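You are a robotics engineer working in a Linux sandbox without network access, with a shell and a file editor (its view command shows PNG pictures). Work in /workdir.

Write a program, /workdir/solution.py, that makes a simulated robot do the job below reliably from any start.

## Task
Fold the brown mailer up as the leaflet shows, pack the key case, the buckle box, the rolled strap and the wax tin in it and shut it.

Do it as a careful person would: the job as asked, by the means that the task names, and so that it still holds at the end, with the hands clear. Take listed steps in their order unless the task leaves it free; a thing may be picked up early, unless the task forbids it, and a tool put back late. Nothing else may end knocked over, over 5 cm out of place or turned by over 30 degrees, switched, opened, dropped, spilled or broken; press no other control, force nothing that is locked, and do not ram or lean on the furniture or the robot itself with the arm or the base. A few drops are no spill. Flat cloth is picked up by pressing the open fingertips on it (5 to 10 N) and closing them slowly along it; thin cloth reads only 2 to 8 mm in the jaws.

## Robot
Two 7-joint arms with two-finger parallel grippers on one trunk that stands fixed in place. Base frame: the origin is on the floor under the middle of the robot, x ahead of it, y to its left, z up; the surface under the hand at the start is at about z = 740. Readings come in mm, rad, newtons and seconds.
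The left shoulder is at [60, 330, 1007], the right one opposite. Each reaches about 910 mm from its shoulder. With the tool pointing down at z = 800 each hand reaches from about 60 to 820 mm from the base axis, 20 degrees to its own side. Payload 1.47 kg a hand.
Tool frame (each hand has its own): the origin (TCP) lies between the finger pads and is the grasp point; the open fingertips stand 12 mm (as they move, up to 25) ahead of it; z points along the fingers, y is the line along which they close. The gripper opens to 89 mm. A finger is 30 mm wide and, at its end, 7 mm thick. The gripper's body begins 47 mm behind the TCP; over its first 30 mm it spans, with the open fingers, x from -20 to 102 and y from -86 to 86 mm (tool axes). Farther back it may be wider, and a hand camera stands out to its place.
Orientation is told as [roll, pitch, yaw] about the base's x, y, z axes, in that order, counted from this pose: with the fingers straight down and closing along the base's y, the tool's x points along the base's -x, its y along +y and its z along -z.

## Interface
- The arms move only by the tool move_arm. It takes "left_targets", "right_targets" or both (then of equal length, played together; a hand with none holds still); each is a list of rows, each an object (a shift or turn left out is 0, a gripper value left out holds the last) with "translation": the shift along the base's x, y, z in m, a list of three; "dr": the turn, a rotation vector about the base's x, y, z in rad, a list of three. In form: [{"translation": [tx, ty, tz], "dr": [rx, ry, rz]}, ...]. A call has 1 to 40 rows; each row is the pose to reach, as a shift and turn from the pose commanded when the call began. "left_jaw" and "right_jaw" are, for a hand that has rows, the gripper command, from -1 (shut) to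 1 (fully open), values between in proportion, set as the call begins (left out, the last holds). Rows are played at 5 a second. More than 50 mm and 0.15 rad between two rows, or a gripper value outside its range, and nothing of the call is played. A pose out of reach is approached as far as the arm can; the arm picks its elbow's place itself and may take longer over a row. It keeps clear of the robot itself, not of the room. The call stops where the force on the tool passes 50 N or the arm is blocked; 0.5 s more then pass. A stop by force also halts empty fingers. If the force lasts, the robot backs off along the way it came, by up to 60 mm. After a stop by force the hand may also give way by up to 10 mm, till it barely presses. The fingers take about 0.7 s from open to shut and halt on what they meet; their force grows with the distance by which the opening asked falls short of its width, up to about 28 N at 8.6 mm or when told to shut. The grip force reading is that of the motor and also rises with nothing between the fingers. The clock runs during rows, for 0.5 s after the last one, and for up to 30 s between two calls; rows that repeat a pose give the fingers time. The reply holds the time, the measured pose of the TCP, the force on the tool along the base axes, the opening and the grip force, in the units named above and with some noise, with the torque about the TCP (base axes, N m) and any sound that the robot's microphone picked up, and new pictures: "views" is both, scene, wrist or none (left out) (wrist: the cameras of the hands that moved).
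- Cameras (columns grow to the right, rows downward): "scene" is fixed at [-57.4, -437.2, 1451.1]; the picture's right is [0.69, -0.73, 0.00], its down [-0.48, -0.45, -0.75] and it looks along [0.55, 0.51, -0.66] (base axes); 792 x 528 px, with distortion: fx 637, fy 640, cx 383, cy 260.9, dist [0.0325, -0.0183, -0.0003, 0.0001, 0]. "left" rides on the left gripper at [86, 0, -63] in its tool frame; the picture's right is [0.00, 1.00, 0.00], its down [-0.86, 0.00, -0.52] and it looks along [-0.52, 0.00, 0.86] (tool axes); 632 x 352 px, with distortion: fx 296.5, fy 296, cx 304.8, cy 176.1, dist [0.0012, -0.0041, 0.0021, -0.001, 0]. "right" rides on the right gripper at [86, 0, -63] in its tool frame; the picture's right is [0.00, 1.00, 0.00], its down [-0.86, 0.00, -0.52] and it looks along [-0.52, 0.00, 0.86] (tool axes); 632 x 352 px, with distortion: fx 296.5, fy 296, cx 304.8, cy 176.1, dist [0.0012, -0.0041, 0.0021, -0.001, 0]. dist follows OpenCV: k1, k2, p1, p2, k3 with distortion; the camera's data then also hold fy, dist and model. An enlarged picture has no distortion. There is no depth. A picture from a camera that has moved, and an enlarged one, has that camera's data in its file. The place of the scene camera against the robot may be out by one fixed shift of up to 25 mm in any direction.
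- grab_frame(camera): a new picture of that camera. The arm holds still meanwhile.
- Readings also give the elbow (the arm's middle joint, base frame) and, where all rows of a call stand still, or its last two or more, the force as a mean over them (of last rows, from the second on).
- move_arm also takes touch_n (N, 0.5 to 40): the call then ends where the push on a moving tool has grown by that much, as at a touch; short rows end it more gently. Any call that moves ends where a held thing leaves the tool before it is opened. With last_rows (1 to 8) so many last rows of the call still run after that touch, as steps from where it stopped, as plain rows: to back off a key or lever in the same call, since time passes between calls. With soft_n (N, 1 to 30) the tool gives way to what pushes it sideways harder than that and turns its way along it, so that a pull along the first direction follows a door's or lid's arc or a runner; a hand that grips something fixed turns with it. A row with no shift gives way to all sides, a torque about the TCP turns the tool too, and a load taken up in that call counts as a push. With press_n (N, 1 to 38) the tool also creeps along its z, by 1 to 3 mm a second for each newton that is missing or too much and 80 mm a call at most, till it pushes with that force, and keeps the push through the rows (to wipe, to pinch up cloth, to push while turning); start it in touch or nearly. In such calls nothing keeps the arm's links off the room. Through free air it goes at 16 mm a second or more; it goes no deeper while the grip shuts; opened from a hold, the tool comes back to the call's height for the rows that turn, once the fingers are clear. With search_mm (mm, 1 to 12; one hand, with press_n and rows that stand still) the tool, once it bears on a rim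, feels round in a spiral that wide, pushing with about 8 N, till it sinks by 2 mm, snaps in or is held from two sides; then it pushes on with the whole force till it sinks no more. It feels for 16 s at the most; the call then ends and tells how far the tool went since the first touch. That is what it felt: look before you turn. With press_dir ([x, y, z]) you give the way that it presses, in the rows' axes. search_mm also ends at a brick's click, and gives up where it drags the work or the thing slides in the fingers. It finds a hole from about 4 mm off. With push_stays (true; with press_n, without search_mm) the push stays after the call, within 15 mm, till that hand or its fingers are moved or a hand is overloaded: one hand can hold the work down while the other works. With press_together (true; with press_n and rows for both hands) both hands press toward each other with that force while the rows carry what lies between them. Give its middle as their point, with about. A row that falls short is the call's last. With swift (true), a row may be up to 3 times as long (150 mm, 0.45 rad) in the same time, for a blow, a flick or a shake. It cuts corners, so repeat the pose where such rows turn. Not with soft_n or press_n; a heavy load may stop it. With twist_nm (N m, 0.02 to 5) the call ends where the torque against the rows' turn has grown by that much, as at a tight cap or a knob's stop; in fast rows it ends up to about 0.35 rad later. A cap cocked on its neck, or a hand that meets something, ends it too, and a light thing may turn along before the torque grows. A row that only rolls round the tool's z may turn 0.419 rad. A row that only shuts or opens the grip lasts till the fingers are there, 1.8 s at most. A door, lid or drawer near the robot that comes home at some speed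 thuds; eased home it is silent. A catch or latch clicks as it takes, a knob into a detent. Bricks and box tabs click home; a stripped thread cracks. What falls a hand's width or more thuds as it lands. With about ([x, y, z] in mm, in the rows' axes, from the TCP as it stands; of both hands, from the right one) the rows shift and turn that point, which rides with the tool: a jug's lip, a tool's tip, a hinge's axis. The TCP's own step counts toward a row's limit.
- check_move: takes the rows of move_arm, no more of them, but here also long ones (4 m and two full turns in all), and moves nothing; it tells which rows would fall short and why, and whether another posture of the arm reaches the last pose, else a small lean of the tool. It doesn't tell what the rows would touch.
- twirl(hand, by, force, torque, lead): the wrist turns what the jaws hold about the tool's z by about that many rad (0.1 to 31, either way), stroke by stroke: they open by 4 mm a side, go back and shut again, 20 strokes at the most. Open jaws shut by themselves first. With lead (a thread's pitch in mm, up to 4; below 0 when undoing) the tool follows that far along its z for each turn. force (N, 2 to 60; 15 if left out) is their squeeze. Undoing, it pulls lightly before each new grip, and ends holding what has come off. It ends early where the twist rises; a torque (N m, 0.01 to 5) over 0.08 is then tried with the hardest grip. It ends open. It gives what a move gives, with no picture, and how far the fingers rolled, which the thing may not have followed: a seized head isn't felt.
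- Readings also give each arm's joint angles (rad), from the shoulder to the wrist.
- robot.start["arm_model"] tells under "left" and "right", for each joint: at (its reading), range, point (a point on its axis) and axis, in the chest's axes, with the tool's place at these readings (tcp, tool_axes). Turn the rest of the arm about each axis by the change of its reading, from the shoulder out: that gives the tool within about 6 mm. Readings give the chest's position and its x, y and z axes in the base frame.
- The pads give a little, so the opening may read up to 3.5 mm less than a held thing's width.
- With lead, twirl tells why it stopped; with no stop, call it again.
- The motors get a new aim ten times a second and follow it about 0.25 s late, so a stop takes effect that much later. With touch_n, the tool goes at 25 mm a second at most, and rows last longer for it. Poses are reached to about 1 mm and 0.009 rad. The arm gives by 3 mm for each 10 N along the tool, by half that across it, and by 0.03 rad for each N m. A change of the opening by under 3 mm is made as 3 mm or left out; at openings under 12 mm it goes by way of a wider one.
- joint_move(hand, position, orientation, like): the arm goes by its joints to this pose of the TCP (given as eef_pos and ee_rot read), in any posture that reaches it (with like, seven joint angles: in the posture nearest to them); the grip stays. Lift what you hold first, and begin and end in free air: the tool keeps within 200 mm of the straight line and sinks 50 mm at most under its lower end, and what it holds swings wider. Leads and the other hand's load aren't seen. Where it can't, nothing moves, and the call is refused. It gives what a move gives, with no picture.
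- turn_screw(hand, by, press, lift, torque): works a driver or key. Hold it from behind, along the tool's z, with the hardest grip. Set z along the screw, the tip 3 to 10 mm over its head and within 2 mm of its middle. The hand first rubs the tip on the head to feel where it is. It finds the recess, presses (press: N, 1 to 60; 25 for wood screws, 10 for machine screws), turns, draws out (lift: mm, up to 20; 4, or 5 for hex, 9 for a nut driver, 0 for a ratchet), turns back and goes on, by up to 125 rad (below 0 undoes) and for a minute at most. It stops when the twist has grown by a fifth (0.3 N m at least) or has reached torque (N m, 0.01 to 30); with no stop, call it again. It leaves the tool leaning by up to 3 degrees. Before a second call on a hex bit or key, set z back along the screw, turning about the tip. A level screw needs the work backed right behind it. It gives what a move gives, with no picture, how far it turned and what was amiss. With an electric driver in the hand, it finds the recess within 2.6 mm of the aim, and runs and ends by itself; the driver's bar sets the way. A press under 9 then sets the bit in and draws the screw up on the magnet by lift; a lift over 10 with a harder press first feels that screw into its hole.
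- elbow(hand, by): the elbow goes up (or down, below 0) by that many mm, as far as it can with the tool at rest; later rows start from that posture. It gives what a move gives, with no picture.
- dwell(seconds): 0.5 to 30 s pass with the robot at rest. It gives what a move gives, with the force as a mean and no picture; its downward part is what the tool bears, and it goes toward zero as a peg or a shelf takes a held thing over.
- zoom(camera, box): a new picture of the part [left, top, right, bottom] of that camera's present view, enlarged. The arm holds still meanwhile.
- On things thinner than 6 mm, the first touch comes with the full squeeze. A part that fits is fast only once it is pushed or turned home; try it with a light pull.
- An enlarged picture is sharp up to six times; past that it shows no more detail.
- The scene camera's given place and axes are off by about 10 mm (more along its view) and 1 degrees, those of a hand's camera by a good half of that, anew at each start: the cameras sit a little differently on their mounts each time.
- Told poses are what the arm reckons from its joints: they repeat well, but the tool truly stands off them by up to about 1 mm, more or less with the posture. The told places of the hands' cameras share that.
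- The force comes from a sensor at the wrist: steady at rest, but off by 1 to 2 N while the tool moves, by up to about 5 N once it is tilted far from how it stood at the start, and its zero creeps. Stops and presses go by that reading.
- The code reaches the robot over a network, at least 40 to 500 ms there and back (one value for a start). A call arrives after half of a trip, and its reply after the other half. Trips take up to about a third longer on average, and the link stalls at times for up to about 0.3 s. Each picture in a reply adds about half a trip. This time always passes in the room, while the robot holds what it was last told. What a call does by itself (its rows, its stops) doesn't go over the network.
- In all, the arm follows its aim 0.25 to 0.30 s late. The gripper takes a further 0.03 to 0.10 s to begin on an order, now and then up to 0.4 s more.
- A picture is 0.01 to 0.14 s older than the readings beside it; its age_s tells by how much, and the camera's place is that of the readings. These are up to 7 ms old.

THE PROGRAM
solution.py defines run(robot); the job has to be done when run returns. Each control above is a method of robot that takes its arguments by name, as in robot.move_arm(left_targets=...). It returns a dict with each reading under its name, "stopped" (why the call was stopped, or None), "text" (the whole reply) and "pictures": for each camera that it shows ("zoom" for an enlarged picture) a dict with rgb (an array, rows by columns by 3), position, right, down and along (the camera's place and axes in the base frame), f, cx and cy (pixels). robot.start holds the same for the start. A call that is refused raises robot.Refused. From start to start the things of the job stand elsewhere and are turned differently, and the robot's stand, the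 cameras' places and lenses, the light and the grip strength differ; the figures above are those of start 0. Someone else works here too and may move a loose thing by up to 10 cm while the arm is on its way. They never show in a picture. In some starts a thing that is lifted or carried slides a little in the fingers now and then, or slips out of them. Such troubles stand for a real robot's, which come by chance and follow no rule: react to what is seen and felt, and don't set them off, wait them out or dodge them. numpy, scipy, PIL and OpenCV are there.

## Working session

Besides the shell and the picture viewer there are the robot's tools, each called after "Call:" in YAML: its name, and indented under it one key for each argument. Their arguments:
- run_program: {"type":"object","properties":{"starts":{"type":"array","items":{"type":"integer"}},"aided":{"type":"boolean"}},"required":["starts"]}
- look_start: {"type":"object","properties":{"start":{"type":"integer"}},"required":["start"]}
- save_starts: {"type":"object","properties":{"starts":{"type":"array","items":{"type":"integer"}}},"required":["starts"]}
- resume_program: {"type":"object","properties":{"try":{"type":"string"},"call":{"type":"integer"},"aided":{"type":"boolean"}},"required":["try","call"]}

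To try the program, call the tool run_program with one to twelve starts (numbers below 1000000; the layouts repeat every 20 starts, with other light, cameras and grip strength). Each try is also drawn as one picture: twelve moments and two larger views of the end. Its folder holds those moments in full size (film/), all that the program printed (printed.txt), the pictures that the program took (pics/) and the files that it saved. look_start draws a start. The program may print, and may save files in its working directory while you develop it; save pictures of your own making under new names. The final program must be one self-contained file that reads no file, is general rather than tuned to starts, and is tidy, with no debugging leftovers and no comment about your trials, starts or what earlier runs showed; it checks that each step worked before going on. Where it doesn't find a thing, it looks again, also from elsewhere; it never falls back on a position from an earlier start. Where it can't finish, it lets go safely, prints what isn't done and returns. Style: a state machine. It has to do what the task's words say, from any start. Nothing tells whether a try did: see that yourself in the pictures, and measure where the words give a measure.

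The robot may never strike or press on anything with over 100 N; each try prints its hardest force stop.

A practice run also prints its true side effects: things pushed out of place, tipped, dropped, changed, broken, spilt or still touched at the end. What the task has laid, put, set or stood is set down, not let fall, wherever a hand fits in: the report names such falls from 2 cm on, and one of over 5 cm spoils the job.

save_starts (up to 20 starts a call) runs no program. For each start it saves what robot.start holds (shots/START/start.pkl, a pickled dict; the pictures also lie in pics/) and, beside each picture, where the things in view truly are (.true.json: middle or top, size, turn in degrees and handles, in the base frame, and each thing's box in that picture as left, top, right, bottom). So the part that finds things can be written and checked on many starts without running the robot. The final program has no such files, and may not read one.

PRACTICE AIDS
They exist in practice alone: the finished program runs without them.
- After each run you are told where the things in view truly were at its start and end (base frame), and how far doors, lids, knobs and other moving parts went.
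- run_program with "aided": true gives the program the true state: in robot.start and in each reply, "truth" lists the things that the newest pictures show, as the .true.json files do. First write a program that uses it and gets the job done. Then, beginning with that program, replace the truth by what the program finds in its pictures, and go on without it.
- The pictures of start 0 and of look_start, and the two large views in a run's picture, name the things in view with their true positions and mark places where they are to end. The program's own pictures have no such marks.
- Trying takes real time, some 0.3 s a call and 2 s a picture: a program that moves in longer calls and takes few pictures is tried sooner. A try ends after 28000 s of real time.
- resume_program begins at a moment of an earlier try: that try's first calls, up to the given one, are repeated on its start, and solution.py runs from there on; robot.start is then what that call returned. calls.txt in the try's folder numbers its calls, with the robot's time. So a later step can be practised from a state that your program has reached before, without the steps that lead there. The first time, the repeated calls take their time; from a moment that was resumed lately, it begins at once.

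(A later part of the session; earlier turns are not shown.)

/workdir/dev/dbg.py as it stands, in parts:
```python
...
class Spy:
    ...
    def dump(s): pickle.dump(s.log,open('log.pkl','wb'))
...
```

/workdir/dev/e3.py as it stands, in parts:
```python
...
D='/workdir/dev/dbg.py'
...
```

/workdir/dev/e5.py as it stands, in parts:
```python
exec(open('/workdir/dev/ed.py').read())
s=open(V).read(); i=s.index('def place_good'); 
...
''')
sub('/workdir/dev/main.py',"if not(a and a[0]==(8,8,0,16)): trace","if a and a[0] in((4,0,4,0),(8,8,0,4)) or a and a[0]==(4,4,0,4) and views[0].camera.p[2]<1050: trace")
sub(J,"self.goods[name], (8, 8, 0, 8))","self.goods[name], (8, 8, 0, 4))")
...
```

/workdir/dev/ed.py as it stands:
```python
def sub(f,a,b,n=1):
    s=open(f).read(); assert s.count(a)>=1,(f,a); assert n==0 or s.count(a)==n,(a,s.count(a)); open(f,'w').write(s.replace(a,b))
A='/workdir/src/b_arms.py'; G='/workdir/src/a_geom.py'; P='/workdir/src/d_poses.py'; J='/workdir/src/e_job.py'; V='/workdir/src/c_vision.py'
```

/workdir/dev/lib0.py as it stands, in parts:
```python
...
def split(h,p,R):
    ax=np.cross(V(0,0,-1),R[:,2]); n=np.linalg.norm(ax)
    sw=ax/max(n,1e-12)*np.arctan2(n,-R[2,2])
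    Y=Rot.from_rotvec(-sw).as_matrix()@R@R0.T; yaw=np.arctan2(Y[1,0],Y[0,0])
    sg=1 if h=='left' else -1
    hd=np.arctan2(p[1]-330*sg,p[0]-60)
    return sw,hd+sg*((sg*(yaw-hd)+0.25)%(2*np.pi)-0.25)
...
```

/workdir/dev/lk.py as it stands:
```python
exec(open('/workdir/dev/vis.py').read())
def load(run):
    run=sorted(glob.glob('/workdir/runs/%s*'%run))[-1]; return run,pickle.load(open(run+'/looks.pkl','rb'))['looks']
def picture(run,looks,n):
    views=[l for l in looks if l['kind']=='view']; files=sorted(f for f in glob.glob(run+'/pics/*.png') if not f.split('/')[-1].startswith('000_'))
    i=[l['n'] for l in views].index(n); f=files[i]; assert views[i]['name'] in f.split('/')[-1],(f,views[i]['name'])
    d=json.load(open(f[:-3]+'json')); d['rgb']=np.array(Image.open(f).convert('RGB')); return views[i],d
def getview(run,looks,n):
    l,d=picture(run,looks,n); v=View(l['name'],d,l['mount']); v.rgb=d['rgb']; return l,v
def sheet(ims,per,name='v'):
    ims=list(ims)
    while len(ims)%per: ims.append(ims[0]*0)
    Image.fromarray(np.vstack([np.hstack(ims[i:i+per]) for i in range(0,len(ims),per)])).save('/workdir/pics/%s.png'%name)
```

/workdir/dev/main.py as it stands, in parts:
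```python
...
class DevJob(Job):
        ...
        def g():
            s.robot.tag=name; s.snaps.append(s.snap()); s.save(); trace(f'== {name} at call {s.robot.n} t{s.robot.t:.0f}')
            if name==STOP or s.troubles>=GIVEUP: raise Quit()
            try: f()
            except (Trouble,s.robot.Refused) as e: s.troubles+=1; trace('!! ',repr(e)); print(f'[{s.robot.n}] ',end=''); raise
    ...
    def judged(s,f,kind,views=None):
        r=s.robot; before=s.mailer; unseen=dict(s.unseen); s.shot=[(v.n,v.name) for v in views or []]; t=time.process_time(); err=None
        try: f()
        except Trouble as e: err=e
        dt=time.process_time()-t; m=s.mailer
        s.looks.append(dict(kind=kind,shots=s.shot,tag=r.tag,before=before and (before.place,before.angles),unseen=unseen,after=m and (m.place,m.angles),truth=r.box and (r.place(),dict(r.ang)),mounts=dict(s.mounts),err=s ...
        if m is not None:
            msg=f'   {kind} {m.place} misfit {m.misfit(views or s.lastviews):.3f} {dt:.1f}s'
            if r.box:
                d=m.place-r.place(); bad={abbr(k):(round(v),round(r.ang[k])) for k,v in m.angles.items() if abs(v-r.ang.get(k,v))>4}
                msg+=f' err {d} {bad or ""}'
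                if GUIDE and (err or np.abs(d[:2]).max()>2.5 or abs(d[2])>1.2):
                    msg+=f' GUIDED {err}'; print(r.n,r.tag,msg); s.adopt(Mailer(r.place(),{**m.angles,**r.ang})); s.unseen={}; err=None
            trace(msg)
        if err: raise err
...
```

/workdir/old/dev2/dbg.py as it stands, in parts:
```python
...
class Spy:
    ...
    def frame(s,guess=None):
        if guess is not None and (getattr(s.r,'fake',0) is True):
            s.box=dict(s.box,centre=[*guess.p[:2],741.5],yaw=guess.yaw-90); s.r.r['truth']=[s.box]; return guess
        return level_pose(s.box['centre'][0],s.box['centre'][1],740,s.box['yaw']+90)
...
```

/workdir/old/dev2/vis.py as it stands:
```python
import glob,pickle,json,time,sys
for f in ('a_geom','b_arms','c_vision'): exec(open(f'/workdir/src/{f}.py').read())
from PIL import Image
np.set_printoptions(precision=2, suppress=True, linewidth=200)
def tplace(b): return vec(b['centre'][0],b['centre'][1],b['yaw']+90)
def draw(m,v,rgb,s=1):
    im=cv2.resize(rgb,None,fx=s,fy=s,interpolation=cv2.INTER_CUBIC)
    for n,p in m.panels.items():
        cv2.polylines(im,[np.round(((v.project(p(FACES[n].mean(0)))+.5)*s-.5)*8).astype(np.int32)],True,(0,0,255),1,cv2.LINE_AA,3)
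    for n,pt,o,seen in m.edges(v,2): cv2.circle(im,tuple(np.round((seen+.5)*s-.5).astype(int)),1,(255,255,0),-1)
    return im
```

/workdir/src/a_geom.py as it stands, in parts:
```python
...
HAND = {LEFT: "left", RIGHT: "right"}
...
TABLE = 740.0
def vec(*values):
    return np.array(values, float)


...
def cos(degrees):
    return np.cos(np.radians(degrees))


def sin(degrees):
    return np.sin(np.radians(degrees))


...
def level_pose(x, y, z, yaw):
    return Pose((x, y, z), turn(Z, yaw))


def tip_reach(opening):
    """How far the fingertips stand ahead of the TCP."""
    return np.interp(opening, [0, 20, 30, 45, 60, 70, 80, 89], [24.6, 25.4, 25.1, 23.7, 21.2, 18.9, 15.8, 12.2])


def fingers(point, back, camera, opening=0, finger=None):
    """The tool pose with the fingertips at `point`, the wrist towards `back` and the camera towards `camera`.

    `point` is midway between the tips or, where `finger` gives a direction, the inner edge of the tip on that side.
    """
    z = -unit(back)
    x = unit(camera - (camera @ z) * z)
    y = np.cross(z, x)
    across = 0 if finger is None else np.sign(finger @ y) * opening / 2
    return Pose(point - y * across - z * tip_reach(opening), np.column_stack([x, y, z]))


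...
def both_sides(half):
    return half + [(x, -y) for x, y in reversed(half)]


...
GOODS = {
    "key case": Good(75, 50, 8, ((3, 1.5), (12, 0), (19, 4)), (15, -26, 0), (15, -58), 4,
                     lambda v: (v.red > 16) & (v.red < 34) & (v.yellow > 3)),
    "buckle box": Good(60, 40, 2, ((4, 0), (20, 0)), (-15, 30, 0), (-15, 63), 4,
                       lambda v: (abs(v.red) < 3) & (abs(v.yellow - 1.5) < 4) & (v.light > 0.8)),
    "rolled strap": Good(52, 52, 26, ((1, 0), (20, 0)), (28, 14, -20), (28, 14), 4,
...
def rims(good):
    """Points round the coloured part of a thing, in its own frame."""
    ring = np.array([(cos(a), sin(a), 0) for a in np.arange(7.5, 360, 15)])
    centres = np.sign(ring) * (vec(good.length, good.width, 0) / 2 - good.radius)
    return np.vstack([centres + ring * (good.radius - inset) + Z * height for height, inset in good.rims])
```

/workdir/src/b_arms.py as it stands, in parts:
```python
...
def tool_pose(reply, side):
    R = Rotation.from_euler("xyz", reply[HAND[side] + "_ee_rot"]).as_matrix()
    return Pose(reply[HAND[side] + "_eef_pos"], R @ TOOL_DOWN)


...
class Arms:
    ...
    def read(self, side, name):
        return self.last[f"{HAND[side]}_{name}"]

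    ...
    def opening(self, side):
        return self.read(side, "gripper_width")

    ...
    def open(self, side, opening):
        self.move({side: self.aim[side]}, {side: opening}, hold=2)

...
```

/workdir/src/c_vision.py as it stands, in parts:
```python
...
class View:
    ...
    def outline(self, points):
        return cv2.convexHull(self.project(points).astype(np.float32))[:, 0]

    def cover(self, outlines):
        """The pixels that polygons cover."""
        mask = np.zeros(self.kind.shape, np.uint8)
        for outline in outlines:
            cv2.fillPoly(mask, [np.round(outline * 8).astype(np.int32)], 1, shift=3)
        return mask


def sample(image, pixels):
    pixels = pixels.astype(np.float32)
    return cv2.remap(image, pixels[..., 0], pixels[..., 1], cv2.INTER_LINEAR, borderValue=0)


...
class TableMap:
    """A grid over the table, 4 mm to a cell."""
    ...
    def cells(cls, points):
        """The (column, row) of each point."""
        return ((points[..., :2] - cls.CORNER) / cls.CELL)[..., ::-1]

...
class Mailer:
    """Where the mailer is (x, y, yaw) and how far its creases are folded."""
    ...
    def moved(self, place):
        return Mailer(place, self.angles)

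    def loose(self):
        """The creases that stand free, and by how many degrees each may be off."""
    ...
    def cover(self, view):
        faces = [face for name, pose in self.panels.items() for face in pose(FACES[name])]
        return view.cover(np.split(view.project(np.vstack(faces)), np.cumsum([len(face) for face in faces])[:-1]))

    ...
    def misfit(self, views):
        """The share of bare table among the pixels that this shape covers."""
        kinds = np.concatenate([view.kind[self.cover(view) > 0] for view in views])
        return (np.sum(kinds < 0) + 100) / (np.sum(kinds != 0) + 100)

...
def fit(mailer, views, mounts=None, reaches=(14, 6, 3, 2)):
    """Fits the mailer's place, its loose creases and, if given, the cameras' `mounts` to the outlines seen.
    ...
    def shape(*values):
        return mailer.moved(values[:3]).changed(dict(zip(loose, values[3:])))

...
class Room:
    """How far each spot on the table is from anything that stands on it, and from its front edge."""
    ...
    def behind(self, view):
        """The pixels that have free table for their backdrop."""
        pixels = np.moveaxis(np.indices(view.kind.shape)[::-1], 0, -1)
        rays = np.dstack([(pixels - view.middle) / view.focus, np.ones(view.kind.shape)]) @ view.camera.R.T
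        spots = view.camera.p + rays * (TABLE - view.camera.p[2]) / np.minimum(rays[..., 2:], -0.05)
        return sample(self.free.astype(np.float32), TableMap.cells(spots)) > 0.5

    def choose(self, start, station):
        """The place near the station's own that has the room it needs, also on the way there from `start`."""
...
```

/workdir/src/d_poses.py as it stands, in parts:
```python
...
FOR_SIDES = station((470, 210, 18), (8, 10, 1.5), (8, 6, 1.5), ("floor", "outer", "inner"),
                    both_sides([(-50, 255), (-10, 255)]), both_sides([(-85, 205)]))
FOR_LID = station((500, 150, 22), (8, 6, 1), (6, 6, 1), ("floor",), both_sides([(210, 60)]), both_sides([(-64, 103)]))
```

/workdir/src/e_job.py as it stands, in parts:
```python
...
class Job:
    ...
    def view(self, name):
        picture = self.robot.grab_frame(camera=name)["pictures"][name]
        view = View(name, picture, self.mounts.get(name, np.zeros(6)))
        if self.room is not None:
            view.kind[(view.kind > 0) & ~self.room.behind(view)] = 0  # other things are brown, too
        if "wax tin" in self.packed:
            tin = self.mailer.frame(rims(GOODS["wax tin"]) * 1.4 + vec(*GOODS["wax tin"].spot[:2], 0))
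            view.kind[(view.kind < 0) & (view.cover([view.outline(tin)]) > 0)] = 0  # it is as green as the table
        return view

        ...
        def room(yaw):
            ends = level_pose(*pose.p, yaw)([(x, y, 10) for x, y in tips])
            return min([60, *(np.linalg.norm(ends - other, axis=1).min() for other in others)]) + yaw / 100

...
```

```bash
cd /workdir; awk '/== roll the left/{p=1} p' runs/062_start67/trace.txt | grep -E "^==|^!!|look|measure|lid=|back=|goal" | cut -c1-220
```

```text
== roll the left side in at call 243 t557
   look [471.3 216.3  18.1] misfit 0.004 0.5s err [0.3 1.3 0.1] {'LFE': (87, 81)}
   look [471.  216.8  18. ] misfit 0.003 0.7s err [0.  1.8 0. ] {'LFE': (87, 81)}
== roll the right side in at call 285 t648
   look [475.6 218.2  18.2] misfit 0.012 0.5s err [0.6 1.2 0.2] {'back': (88, 70), 'RFE': (85, 79)}
   look [475.4 217.8  18.1] misfit 0.007 0.6s err [0.4 0.8 0.1] {'back': (88, 70), 'RFE': (86, 79), 'RBE': (82, 78)}
298 t671 L[0 -0 0]w0 R[-0 -0 1]w0 (475,217,-0) 18/0 back=88
319 t717 L[0 1 25]w0 R[0 -1 0]w0 (475,218,-0) 18/0 back=89
== place it for packing at call 320 t719
   look [475.7 218.9  18.3] misfit 0.017 0.5s err [0.7 0.9 0.3] 
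   look [475.3 218.8  18.4] misfit 0.012 0.7s err [0.3 0.8 0.4] 
   goal [500. 150.  22.]
== pack the key case at call 337 t749
   look [501.5 148.5  22. ] misfit 0.006 0.4s err [ 1.5  0.5 -0. ] 
== pack the buckle box at call 365 t813
   look [501.9 146.7  22. ] misfit 0.006 0.3s err [ 0.9 -0.3 -0. ] 
== pack the rolled strap at call 389 t864
   look [502.1 147.   21.9] misfit 0.007 0.4s err [ 2.1 -0.  -0.1] 
== pack the wax tin at call 409 t901
   look [501.7 147.4  21.9] misfit 0.006 0.2s err [ 1.7  0.4 -0.1] 
== check the goods at call 430 t940
== fold the wings in at call 432 t944
   look [500.8 148.   21.8] misfit 0.019 0.4s err [ 0.8  1.  -0.2] 
   look [500.8 148.   21.8] misfit 0.033 0.5s err [ 0.8  1.  -0.2] 
!!  Trouble('the mailer is not as expected')
== recover at call 444 t970
   measure [501.  148.1  21.8] misfit 0.019 2.9s err [ 1.   1.1 -0.2] 
== fold the wings in at call 453 t988
   look [501.  148.   21.8] misfit 0.020 0.4s err [ 1.   1.  -0.2] 
   look [501.  148.   21.8] misfit 0.030 0.5s err [ 1.   1.  -0.2] 
!!  Trouble('the mailer is not as expected')
== recover at call 464 t1010
   measure [500.8 148.   21.8] misfit 0.020 3.0s err [ 0.8  1.  -0.2] 
== fold the wings in at call 473 t1029
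   look [500.8 148.   21.8] misfit 0.021 0.4s err [ 0.8  1.  -0.2] 
!!  Trouble('the mailer is not as expected')
== recover at call 479 t1038
   measure [500.9 147.9  21.8] misfit 0.024 2.5s err [ 0.9  0.9 -0.2] 
== fold the wings in at call 486 t1046
   look [500.9 147.9  21.8] misfit 0.024 0.3s err [ 0.9  0.9 -0.2] 
!!  Trouble('the mailer is not as expected')
```

```bash
cd /workdir; cat dev/vis.py | head -30; cat > dev/t47.py <<'EOF'
exec(open('/workdir/dev/lk.py').read())
run,looks=load(sys.argv[1]); D=pickle.load(open(run+'/looks.pkl','rb')); room=Room.__new__(Room); room.clear,room.inland,room.free=D['room']
def jobview(n,m,tin):
    l,v=getview(run,looks,n); v.kind[(v.kind>0)&~room.behind(v)]=0
    if tin:
        t=m.frame(rims(GOODS['wax tin'])*1.4+vec(*GOODS['wax tin'].spot[:2],0)); v.kind[(v.kind<0)&(v.cover([v.outline(t)])>0)]=0
    return v
ims=[]
for l in looks:
    if l['kind']=='look' and l['err']!='None':
        m=Mailer(*l['before']); vs=[jobview(n,m,'wings' in l['tag']) for n,_ in l['shots']]
        f,u=fit(m,vs); print(l['shots'],f.place,'unsure %.2f misfit %.3f'%(u,f.misfit(vs)),[round(f.misfit([v]),3) for v in vs],{k:(round(a),round(l['truth'][1].get(k,0))) for k,a in f.angles.items() if k in f.loose()})
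        if not ims:
            for v in vs:
                im=v.rgb.copy(); c=f.cover(v)>0; im[c&(v.kind<0)]=(255,0,255); e=cv2.morphologyEx(c.astype(np.uint8),cv2.MORPH_GRADIENT,np.ones((2,2)))>0; im[e]=(255,255,0); ims.append(im)
sheet(ims,2)
EOF
python3 dev/t47.py 062_start67
```

```text
import glob,pickle,json,time,sys
for f in ('a_geom','b_arms','c_vision','d_poses'): exec(open(f'/workdir/src/{f}.py').read())
from PIL import Image
np.set_printoptions(precision=2, suppress=True, linewidth=200)
def tplace(b): return vec(b['centre'][0],b['centre'][1],b['yaw']+90)
def draw(m,v,rgb,s=1):
    im=cv2.resize(rgb,None,fx=s,fy=s,interpolation=cv2.INTER_CUBIC)
    for n,p in m.panels.items():
        cv2.polylines(im,[np.round(((v.project(p(FACES[n].mean(0)))+.5)*s-.5)*8).astype(np.int32)],True,(0,0,255),1,cv2.LINE_AA,3)
    for n,pt,o,seen in m.edges(v,2): cv2.circle(im,tuple(np.round((seen+.5)*s-.5).astype(int)),1,(255,255,0),-1)
    return im
[(436, 'left'), (439, 'right'), (443, 'left'), (444, 'right')] [500.6  147.97  21.81] unsure 0.54 misfit 0.051 [np.float64(0.023), np.float64(0.032), np.float64(0.108), np.float64(0.057)] {'front': (88, 89), 'back': (90, 89), 'lid': (0, 0), 'tuck': (1, 0), 'left wing': (1, 1), 'right wing': (0, 0)}
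[(456, 'left'), (459, 'right'), (463, 'left'), (464, 'right')] [500.74 148.07  21.77] unsure 0.59 misfit 0.075 [np.float64(0.035), np.float64(0.047), np.float64(0.13), np.float64(0.09)] {'front': (89, 89), 'back': (89, 89), 'lid': (0, 0), 'tuck': (1, 0), 'left wing': (2, 1), 'right wing': (1, 0)}
[(476, 'left'), (479, 'right')] [500.93 147.96  21.78] unsure 0.65 misfit 0.043 [np.float64(0.041), np.float64(0.052)] {'front': (88, 89), 'back': (88, 89), 'lid': (0, 0), 'tuck': (1, 0), 'left wing': (3, 1), 'right wing': (2, 0)}
[(489, 'left'), (492, 'right')] [500.9  147.98  21.72] unsure 0.65 misfit 0.040 [np.float64(0.037), np.float64(0.05)] {'front': (88, 89), 'back': (88, 89), 'lid': (1, 0), 'tuck': (1, 0), 'left wing': (4, 1), 'right wing': (2, 0)}
```

View /workdir/pics/v.png

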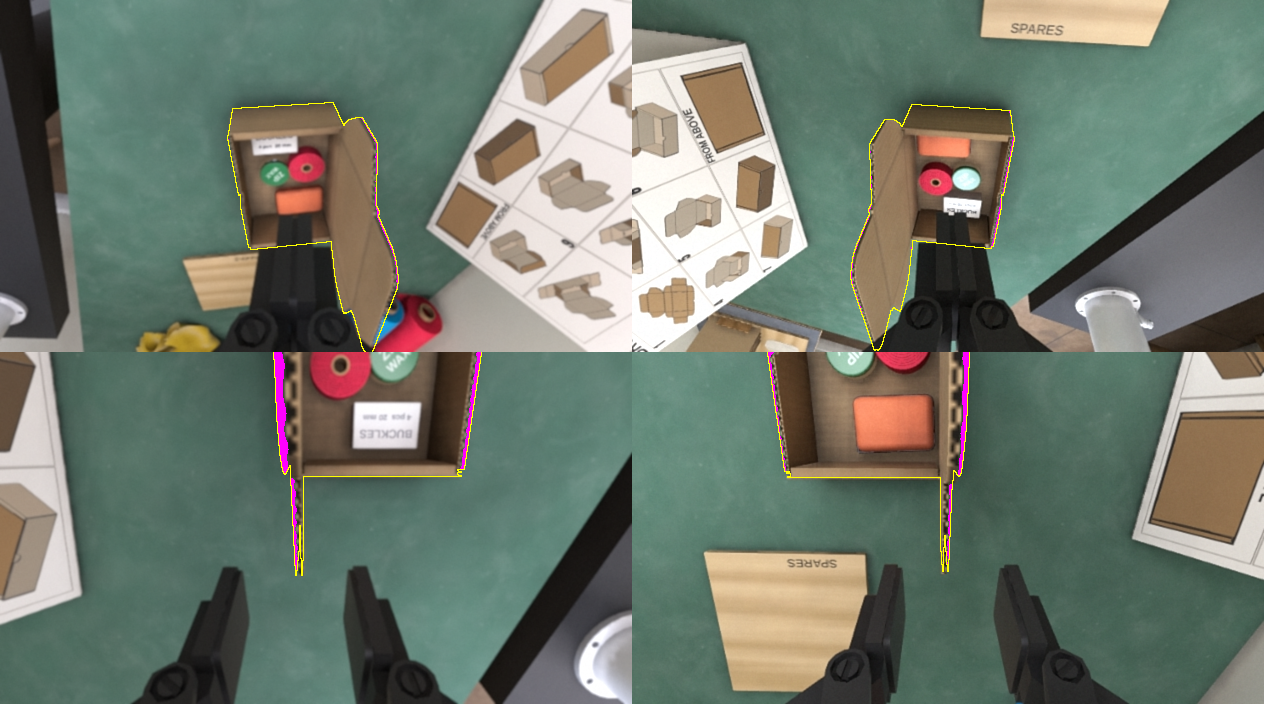

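```bash
cd /workdir; grep -h MOVED runs/058*/trace.txt runs/062*/trace.txt | cut -c1-130 | awk '{print $2,$3}' | sort | uniq -c; cat > dev/t48.py <<'EOF'
exec(open('/workdir/dev/lk.py').read())
from multiprocessing import Pool
def mis(m,views,k):
    kinds=np.concatenate([v.kind[cv2.erode(m.cover(v),np.ones((k,k)))>0] for v in views]); return (np.sum(kinds<0)+100)/(np.sum(kinds!=0)+100)
def one(r):
    run,looks=load(r); D=pickle.load(open(run+'/looks.pkl','rb')); room=Room.__new__(Room); room.clear,room.inland,room.free=D['room']; out=[]; rng=np.random.default_rng(1); tin=False
    for l in looks:
        tin|='check the goods' in l['tag']
        if l['kind']!='look': continue
        m=Mailer(*l['before']); vs=[]
        for n,_ in l['shots']:
            _,v=getview(run,looks,n); v.kind[(v.kind>0)&~room.behind(v)]=0
            if tin: t=m.frame(rims(GOODS['wax tin'])*1.4+vec(*GOODS['wax tin'].spot[:2],0)); v.kind[(v.kind<0)&(v.cover([v.outline(t)])>0)]=0
            vs.append(v)
        f,u=fit(m,vs); a=[mis(f,vs,k) for k in (1,5,9)]+[u]
        t=rng.uniform(0,360); d=rng.uniform(15,60); g,u2=fit(m.moved(m.place+(d*cos(t),d*sin(t),rng.uniform(-5,5))),vs)
        out.append((run[-2:],l['tag'],len(vs),*a,np.linalg.norm((g.place-f.place)*(1,1,2)),*[mis(g,vs,k) for k in (1,5,9)],u2,d))
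    return out
R=sum(Pool(8).map(one,[r.split('/')[-1] for r in sorted(glob.glob('/workdir/runs/062*'))]),[])
pickle.dump(R,open('/tmp/t48.pkl','wb'))
for k in (3,4,5,6): print('good, col',k,[(r[0],r[1][:14],r[2],round(r[k],3)) for r in sorted(R,key=lambda r:-r[k])[:12] if r[0]!='67'or k>3])
bad=[r for r in R if r[7]>4 and r[11]<=2]; print(len(R),'looks; wrong after displacement',len([r for r in R if r[7]>4]),'of which sure',len(bad))
for k in (8,9,10): print('bad, col',k,[(r[1][:14],r[2],round(r[7]),round(r[k],3)) for r in sorted(bad,key=lambda r:r[k])[:10]])
EOF
nproc; OMP_NUM_THREADS=1 timeout 570 python3 dev/t48.py 2>&1 | sed 's/np.float64//g'
```

```text
     45 buckle box
     26 key case
     13 rolled strap
     22 wax tin
2
good, col 3 [('74', 'roll the left ', 6, (0.129)), ('74', 'place it for p', 9, (0.125)), ('75', 'place the blan', 6, (0.117)), ('72', 'roll the left ', 6, (0.111)), ('61', 'roll the left ', 6, (0.108)), ('75', 'roll the left ', 6, (0.108)), ('64', 'roll the left ', 6, (0.103)), ('77', 'roll the left ', 6, (0.102)), ('75', 'fold the wings', 6, (0.102)), ('76', 'roll the left ', 6, (0.1)), ('60', 'roll the left ', 6, (0.096))]
good, col 4 [('74', 'roll the left ', 6, (0.121)), ('75', 'place the blan', 6, (0.114)), ('74', 'place it for p', 9, (0.114)), ('72', 'roll the left ', 6, (0.103)), ('75', 'roll the left ', 6, (0.1)), ('61', 'roll the left ', 6, (0.1)), ('64', 'roll the left ', 6, (0.097)), ('67', 'roll the left ', 6, (0.095)), ('76', 'roll the left ', 6, (0.094)), ('77', 'roll the left ', 6, (0.093)), ('76', 'place the blan', 6, (0.091)), ('75', 'fold the wings', 6, (0.09))]
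good, col 5 [('74', 'roll the left ', 6, (0.118)), ('75', 'place the blan', 6, (0.112)), ('74', 'place it for p', 9, (0.112)), ('72', 'roll the left ', 6, (0.101)), ('75', 'roll the left ', 6, (0.097)), ('61', 'roll the left ', 6, (0.096)), ('64', 'roll the left ', 6, (0.094)), ('67', 'roll the left ', 6, (0.092)), ('76', 'roll the left ', 6, (0.091)), ('77', 'roll the left ', 6, (0.089)), ('76', 'place the blan', 6, (0.089)), ('75', 'fold the wings', 6, (0.087))]
good, col 6 [('76', 'shut the lid', 2, (0.931)), ('77', 'shut the lid', 2, (0.921)), ('61', 'shut the lid', 2, (0.893)), ('75', 'shut the lid', 2, (0.889)), ('60', 'shut the lid', 2, (0.868)), ('72', 'shut the lid', 2, (0.857)), ('64', 'shut the lid', 2, (0.854)), ('73', 'shut the lid', 2, (0.838)), ('68', 'shut the lid', 2, (0.807)), ('74', 'shut the lid', 2, (0.801)), ('67', 'fold the wings', 2, (0.652)), ('67', 'fold the wings', 2, (0.652))]
392 looks; wrong after displacement 106 of which sure 78
bad, col 8 [('fold the wings', 4, 11, (0.016)), ('lift the left ', 4, 4, (0.021)), ('tip the lid ba', 12, 24, (0.023)), ('pack the wax t', 6, 37, (0.024)), ('lift the left ', 6, 8, (0.028)), ('roll the left ', 4, 17, (0.037)), ('tip the lid ba', 6, 14, (0.039)), ('place the blan', 4, 26, (0.043)), ('lift the left ', 4, 18, (0.044)), ('place it for p', 9, 68, (0.052))]
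bad, col 9 [('fold the wings', 4, 11, (0.006)), ('lift the left ', 4, 4, (0.015)), ('tip the lid ba', 12, 24, (0.017)), ('lift the left ', 6, 8, (0.019)), ('pack the wax t', 6, 37, (0.02)), ('tip the lid ba', 6, 14, (0.029)), ('roll the left ', 4, 17, (0.031)), ('lift the left ', 4, 18, (0.037)), ('place the blan', 4, 26, (0.039)), ('tip the lid ba', 6, 18, (0.044))]
bad, col 10 [('fold the wings', 4, 11, (0.003)), ('lift the left ', 4, 4, (0.01)), ('lift the left ', 6, 8, (0.012)), ('tip the lid ba', 12, 24, (0.013)), ('pack the wax t', 6, 37, (0.017)), ('tip the lid ba', 6, 14, (0.022)), ('roll the left ', 4, 17, (0.025)), ('lift the left ', 4, 18, (0.029)), ('place the blan', 4, 26, (0.035)), ('lift the right', 6, 17, (0.036))]
```

```bash
cd /workdir; python3 - <<'EOF'
s=open('dev/t48.py').read()
s=s.replace("        if l['kind']!='look': continue\n","        if l['kind']=='view': last=l['n']\n        if l['kind']!='look': continue\n").replace("for n,_ in l['shots']:","for n,_ in [s for s in l['shots'] if s[0]<=last]:").replace("Pool(8)","Pool(2)").replace("[:12]","[:16]")
open('dev/t48.py','w').write(s)
s=open('dev/main.py').read()
s=s.replace("shots=s.shot,","shots=list(s.shot),")
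open('dev/main.py','w').write(s)
EOF
OMP_NUM_THREADS=1 timeout 575 python3 dev/t48.py 2>&1 | sed 's/np.float64//g; s/[()]//g'
```

```text
good, col 3 ['60', 'tip the lid ba', 2, 0.035, '74', 'shut the lid', 2, 0.035, '74', 'fold the wings', 4, 0.026, '77', 'fold the wings', 4, 0.021, '74', 'tip the lid ba', 2, 0.021, '74', 'fold the wings', 2, 0.021, '61', 'fold the wings', 4, 0.02, '76', 'tip the lid ba', 2, 0.019, '68', 'place it for p', 2, 0.019, '73', 'tip the lid ba', 2, 0.019, '76', 'place it for p', 2, 0.019]
good, col 4 ['67', 'fold the wings', 4, 0.043, '74', 'shut the lid', 2, 0.025, '67', 'fold the wings', 4, 0.021, '67', 'fold the wings', 2, 0.014, '60', 'tip the lid ba', 2, 0.013, '67', 'fold the wings', 2, 0.013, '68', 'place it for p', 2, 0.005, '74', 'tip the lid ba', 2, 0.005, '76', 'tip the lid ba', 4, 0.005, '77', 'shut the lid', 2, 0.004, '60', 'place it for p', 4, 0.004, '60', 'tip the lid ba', 4, 0.004, '77', 'place it for p', 2, 0.004, '77', 'fold the wings', 4, 0.004, '75', 'fold the wings', 4, 0.004, '68', 'fold the wings', 4, 0.004]
good, col 5 ['67', 'fold the wings', 4, 0.029, '74', 'shut the lid', 2, 0.024, '67', 'fold the wings', 4, 0.011, '68', 'place it for p', 2, 0.005, '67', 'fold the wings', 2, 0.005, '74', 'tip the lid ba', 2, 0.004, '67', 'fold the wings', 2, 0.004, '67', 'fold the wings', 2, 0.004, '60', 'tip the lid ba', 2, 0.004, '74', 'fold the tuck', 2, 0.004, '77', 'place it for p', 2, 0.004, '77', 'shut the lid', 2, 0.004, '68', 'tip the lid ba', 2, 0.004, '74', 'roll the right', 2, 0.003, '67', 'fold the wings', 2, 0.003, '74', 'place the blan', 4, 0.003]
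good, col 6 ['76', 'shut the lid', 2, 0.931, '77', 'shut the lid', 2, 0.921, '61', 'shut the lid', 2, 0.893, '75', 'shut the lid', 2, 0.889, '60', 'shut the lid', 2, 0.868, '72', 'shut the lid', 2, 0.857, '64', 'shut the lid', 2, 0.854, '73', 'shut the lid', 2, 0.838, '75', 'fold the tuck', 2, 0.825, '68', 'shut the lid', 2, 0.807, '74', 'shut the lid', 2, 0.801, '68', 'fold the tuck', 2, 0.793, '64', 'fold the tuck', 2, 0.781, '64', 'pack the rolle', 2, 0.775, '76', 'pack the rolle', 2, 0.765, '75', 'pack the rolle', 2, 0.761]
392 looks; wrong after displacement 113 of which sure 59
bad, col 8 ['pack the wax t', 2, 5, 0.015, 'fold the wings', 4, 11, 0.016, 'fold the wings', 4, 21, 0.018, 'fold the left ', 2, 8, 0.021, 'lift the left ', 4, 4, 0.021, 'roll the left ', 4, 12, 0.029, 'place it for p', 4, 35, 0.031, 'lift the right', 4, 12, 0.035, 'tip the lid ba', 4, 14, 0.036, 'raise the back', 4, 12, 0.038]
bad, col 9 ['fold the wings', 4, 11, 0.006, 'fold the left ', 2, 8, 0.009, 'pack the wax t', 2, 5, 0.01, 'fold the wings', 4, 21, 0.01, 'lift the left ', 4, 4, 0.015, 'roll the left ', 4, 12, 0.018, 'place it for p', 4, 35, 0.023, 'tip the lid ba', 4, 14, 0.026, 'lift the right', 4, 12, 0.026, 'raise the back', 4, 12, 0.028]
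bad, col 10 ['fold the wings', 4, 11, 0.003, 'fold the left ', 2, 8, 0.004, 'pack the wax t', 2, 5, 0.006, 'fold the wings', 4, 21, 0.008, 'lift the left ', 4, 4, 0.01, 'roll the left ', 4, 12, 0.012, 'place it for p', 4, 35, 0.015, 'tip the lid ba', 4, 14, 0.019, 'raise the back', 4, 12, 0.019, 'raise the back', 4, 13, 0.02]
```

```bash
cd /workdir; cat > /tmp/e.py <<'EOF'
exec(open('/workdir/dev/ed.py').read())
sub(V,'''        """The share of bare table among the pixels that this shape covers."""
        kinds = np.concatenate([view.kind[self.cover(view) > 0] for view in views])
''','''        """The share of bare table among the pixels that this shape covers, give or take a few mm."""
        nudged = [self.moved(self.place + (x, y, 0)) for x in (-3, 3) for y in (-3, 3)]
        kinds = np.concatenate([view.kind[np.all([shape.cover(view) for shape in nudged], axis=0)] for view in views])
''')
EOF
python3 /tmp/e.py; python3 dev/t47.py 062_start67 | sed 's/np.float64//g' | cut -c1-200; sed -e "s/l\['err'\]!='None'/'shut' in l['tag']/; s/'wings' in l\['tag'\]/True/; s/for n,_ in l\['shots'\]/for n,_ in l['shots'][:2]/" dev/t47.py > /tmp/t.py; python3 /tmp/t.py 062_start74 | sed 's/np.float64//g'
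```

```text
[(436, 'left'), (439, 'right'), (443, 'left'), (444, 'right')] [500.6  147.97  21.81] unsure 0.54 misfit 0.002 [(0.006), (0.006), (0.008), (0.007)] {'front': (88, 89), 'back': (90, 89), 'lid': (0, 0),
[(456, 'left'), (459, 'right'), (463, 'left'), (464, 'right')] [500.74 148.07  21.77] unsure 0.59 misfit 0.002 [(0.007), (0.008), (0.007), (0.007)] {'front': (89, 89), 'back': (89, 89), 'lid': (0, 0),
[(476, 'left'), (479, 'right')] [500.93 147.96  21.78] unsure 0.65 misfit 0.004 [(0.007), (0.008)] {'front': (88, 89), 'back': (88, 89), 'lid': (0, 0), 'tuck': (1, 0), 'left wing': (3, 1), 'right wing
[(489, 'left'), (492, 'right')] [500.9  147.98  21.72] unsure 0.65 misfit 0.004 [(0.007), (0.008)] {'front': (88, 89), 'back': (88, 89), 'lid': (1, 0), 'tuck': (1, 0), 'left wing': (4, 1), 'right wing
[(506, 'left'), (507, 'right')] [493.98 146.88  23.21] unsure 0.80 misfit 0.024 [(0.035), (0.008)] {'front': (88, 90), 'back': (91, 91), 'lid': (47, 44), 'tuck': (52, 52), 'left wing': (88, 88), 'right wing': (88, 88)}
```

View /workdir/pics/v.png

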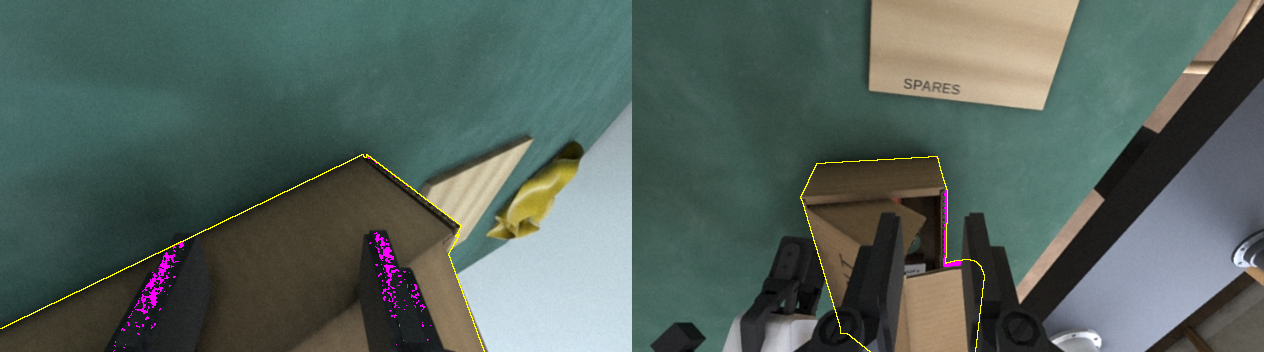

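```bash
cd /workdir; cat > /tmp/e.py <<'EOF'
exec(open('/workdir/dev/ed.py').read())
sub(G,'''def fingers(point, back''','''def finger_corners(opening):
    """The corners of either finger, in the tool's frame."""
    return [[(x, way * (opening / 2 + y), z) for x in (-17, 17) for y in (-1, 14) for z in (tip_reach(opening), -30)]
            for way in (1, -1)]


def fingers(point, back''')
sub(J,'''        if self.room is not None:
            view.kind[(view.kind > 0)''','''        for side in (side for side in HAND if HAND[side] == name):
            own = tool_pose(self.arms.last, side)(finger_corners(self.arms.opening(side)))
            view.kind[view.cover(map(view.outline, own)) > 0] = 0  # the fingers mirror the table's green
        if self.room is not None:
            view.kind[(view.kind > 0)''')
sub(P,"both_sides([(-50, 255), (-10, 255)])","both_sides([(-50, 255), (-10, 255), (-100, 195), (-100, 215)])")
EOF
python3 /tmp/e.py; cat > dev/t49.py <<'EOF'
exec(open('/workdir/dev/lk.py').read())
ims=[]
for r in sorted(glob.glob('/workdir/runs/062*'))+sorted(glob.glob('/workdir/runs/058*')):
    D=pickle.load(open(r+'/looks.pkl','rb')); room=Room.__new__(Room); room.clear,room.inland,room.free=D['room']
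    start=np.array([s for s in D['snaps'] if s['places'][0]][0]['places'][0]); old=[s['places'][1] for s in D['snaps'] if s['places'][1]]
    p=room.choose(start,FOR_SIDES); F=level_pose(*p[:2],TABLE,p[2]); c=sample(room.clear,TableMap.cells(F(FOR_SIDES.needs))[None]).min()
    print(r[-2:],start,old[:1] and np.array(old[0]),p,'clear %.0f'%c)
    im=np.dstack([room.free*120+(room.inland>0)*60]*3).astype(np.uint8); im=cv2.resize(im,None,fx=2,fy=2,interpolation=0)
    for q in TableMap.cells(F(FOR_SIDES.needs)): cv2.circle(im,tuple(np.round(q*2).astype(int)),1,(255,255,0),-1)
    cv2.putText(im,r[-2:],(200,50),0,1,(255,0,0),2); ims.append(im[20:380,160:580])
sheet(ims[:12],4)
EOF
python3 dev/t49.py
```

```text
60 [440. 205.  18.] [470. 210.  18.] [470. 210.  18.] clear 115
61 [470.67 205.41  17.32] [470. 210.  18.] [470. 210.  18.] clear 45
64 [423.92 181.75  18.79] [470. 210.  18.] [470. 210.  18.] clear 80
67 [440. 205.  18.] [470. 216.  18.] [464. 213.  18.] clear 15
68 [440. 205.  18.] [470. 210.  18.] [470. 210.  18.] clear 60
69 [430.07 212.95  24.33] [470. 210.  18.] [486. 224.  20.] clear 15
72 [440. 205.  18.] [470. 210.  18.] [470. 210.  18.] clear 54
73 [413.59 207.66  20.13] [470. 210.  18.] [470. 210.  18.] clear 70
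74 [440. 209.  18.] [466.  234.   17.5] [466.  234.   17.5] clear 15
75 [432. 205.  18.] [470. 210.  18.] [470. 210.  18.] clear 81
76 [440. 205.  18.] [470. 210.  18.] [470. 210.  18.] clear 143
77 [416.45 228.5   18.44] [470. 210.  18.] [470. 210.  18.] clear 22
42 [440. 205.  18.] [470. 210.  18.] [470. 210.  18.] clear 146
43 [440. 205.  18.] [470. 210.  18.] [470. 210.  18.] clear 33
45 [426.  205.   18.5] [470. 210.  18.] [470. 210.  18.] clear 76
46 [471.07 205.76  17.88] [470. 210.  18.] [470. 210.  18.] clear 108
50 [413.88 191.56  16.24] [470. 210.  18.] [470. 210.  18.] clear 38
59 [471.7  205.02  18.15] [470. 210.  18.] [470. 210.  18.] clear 57
```

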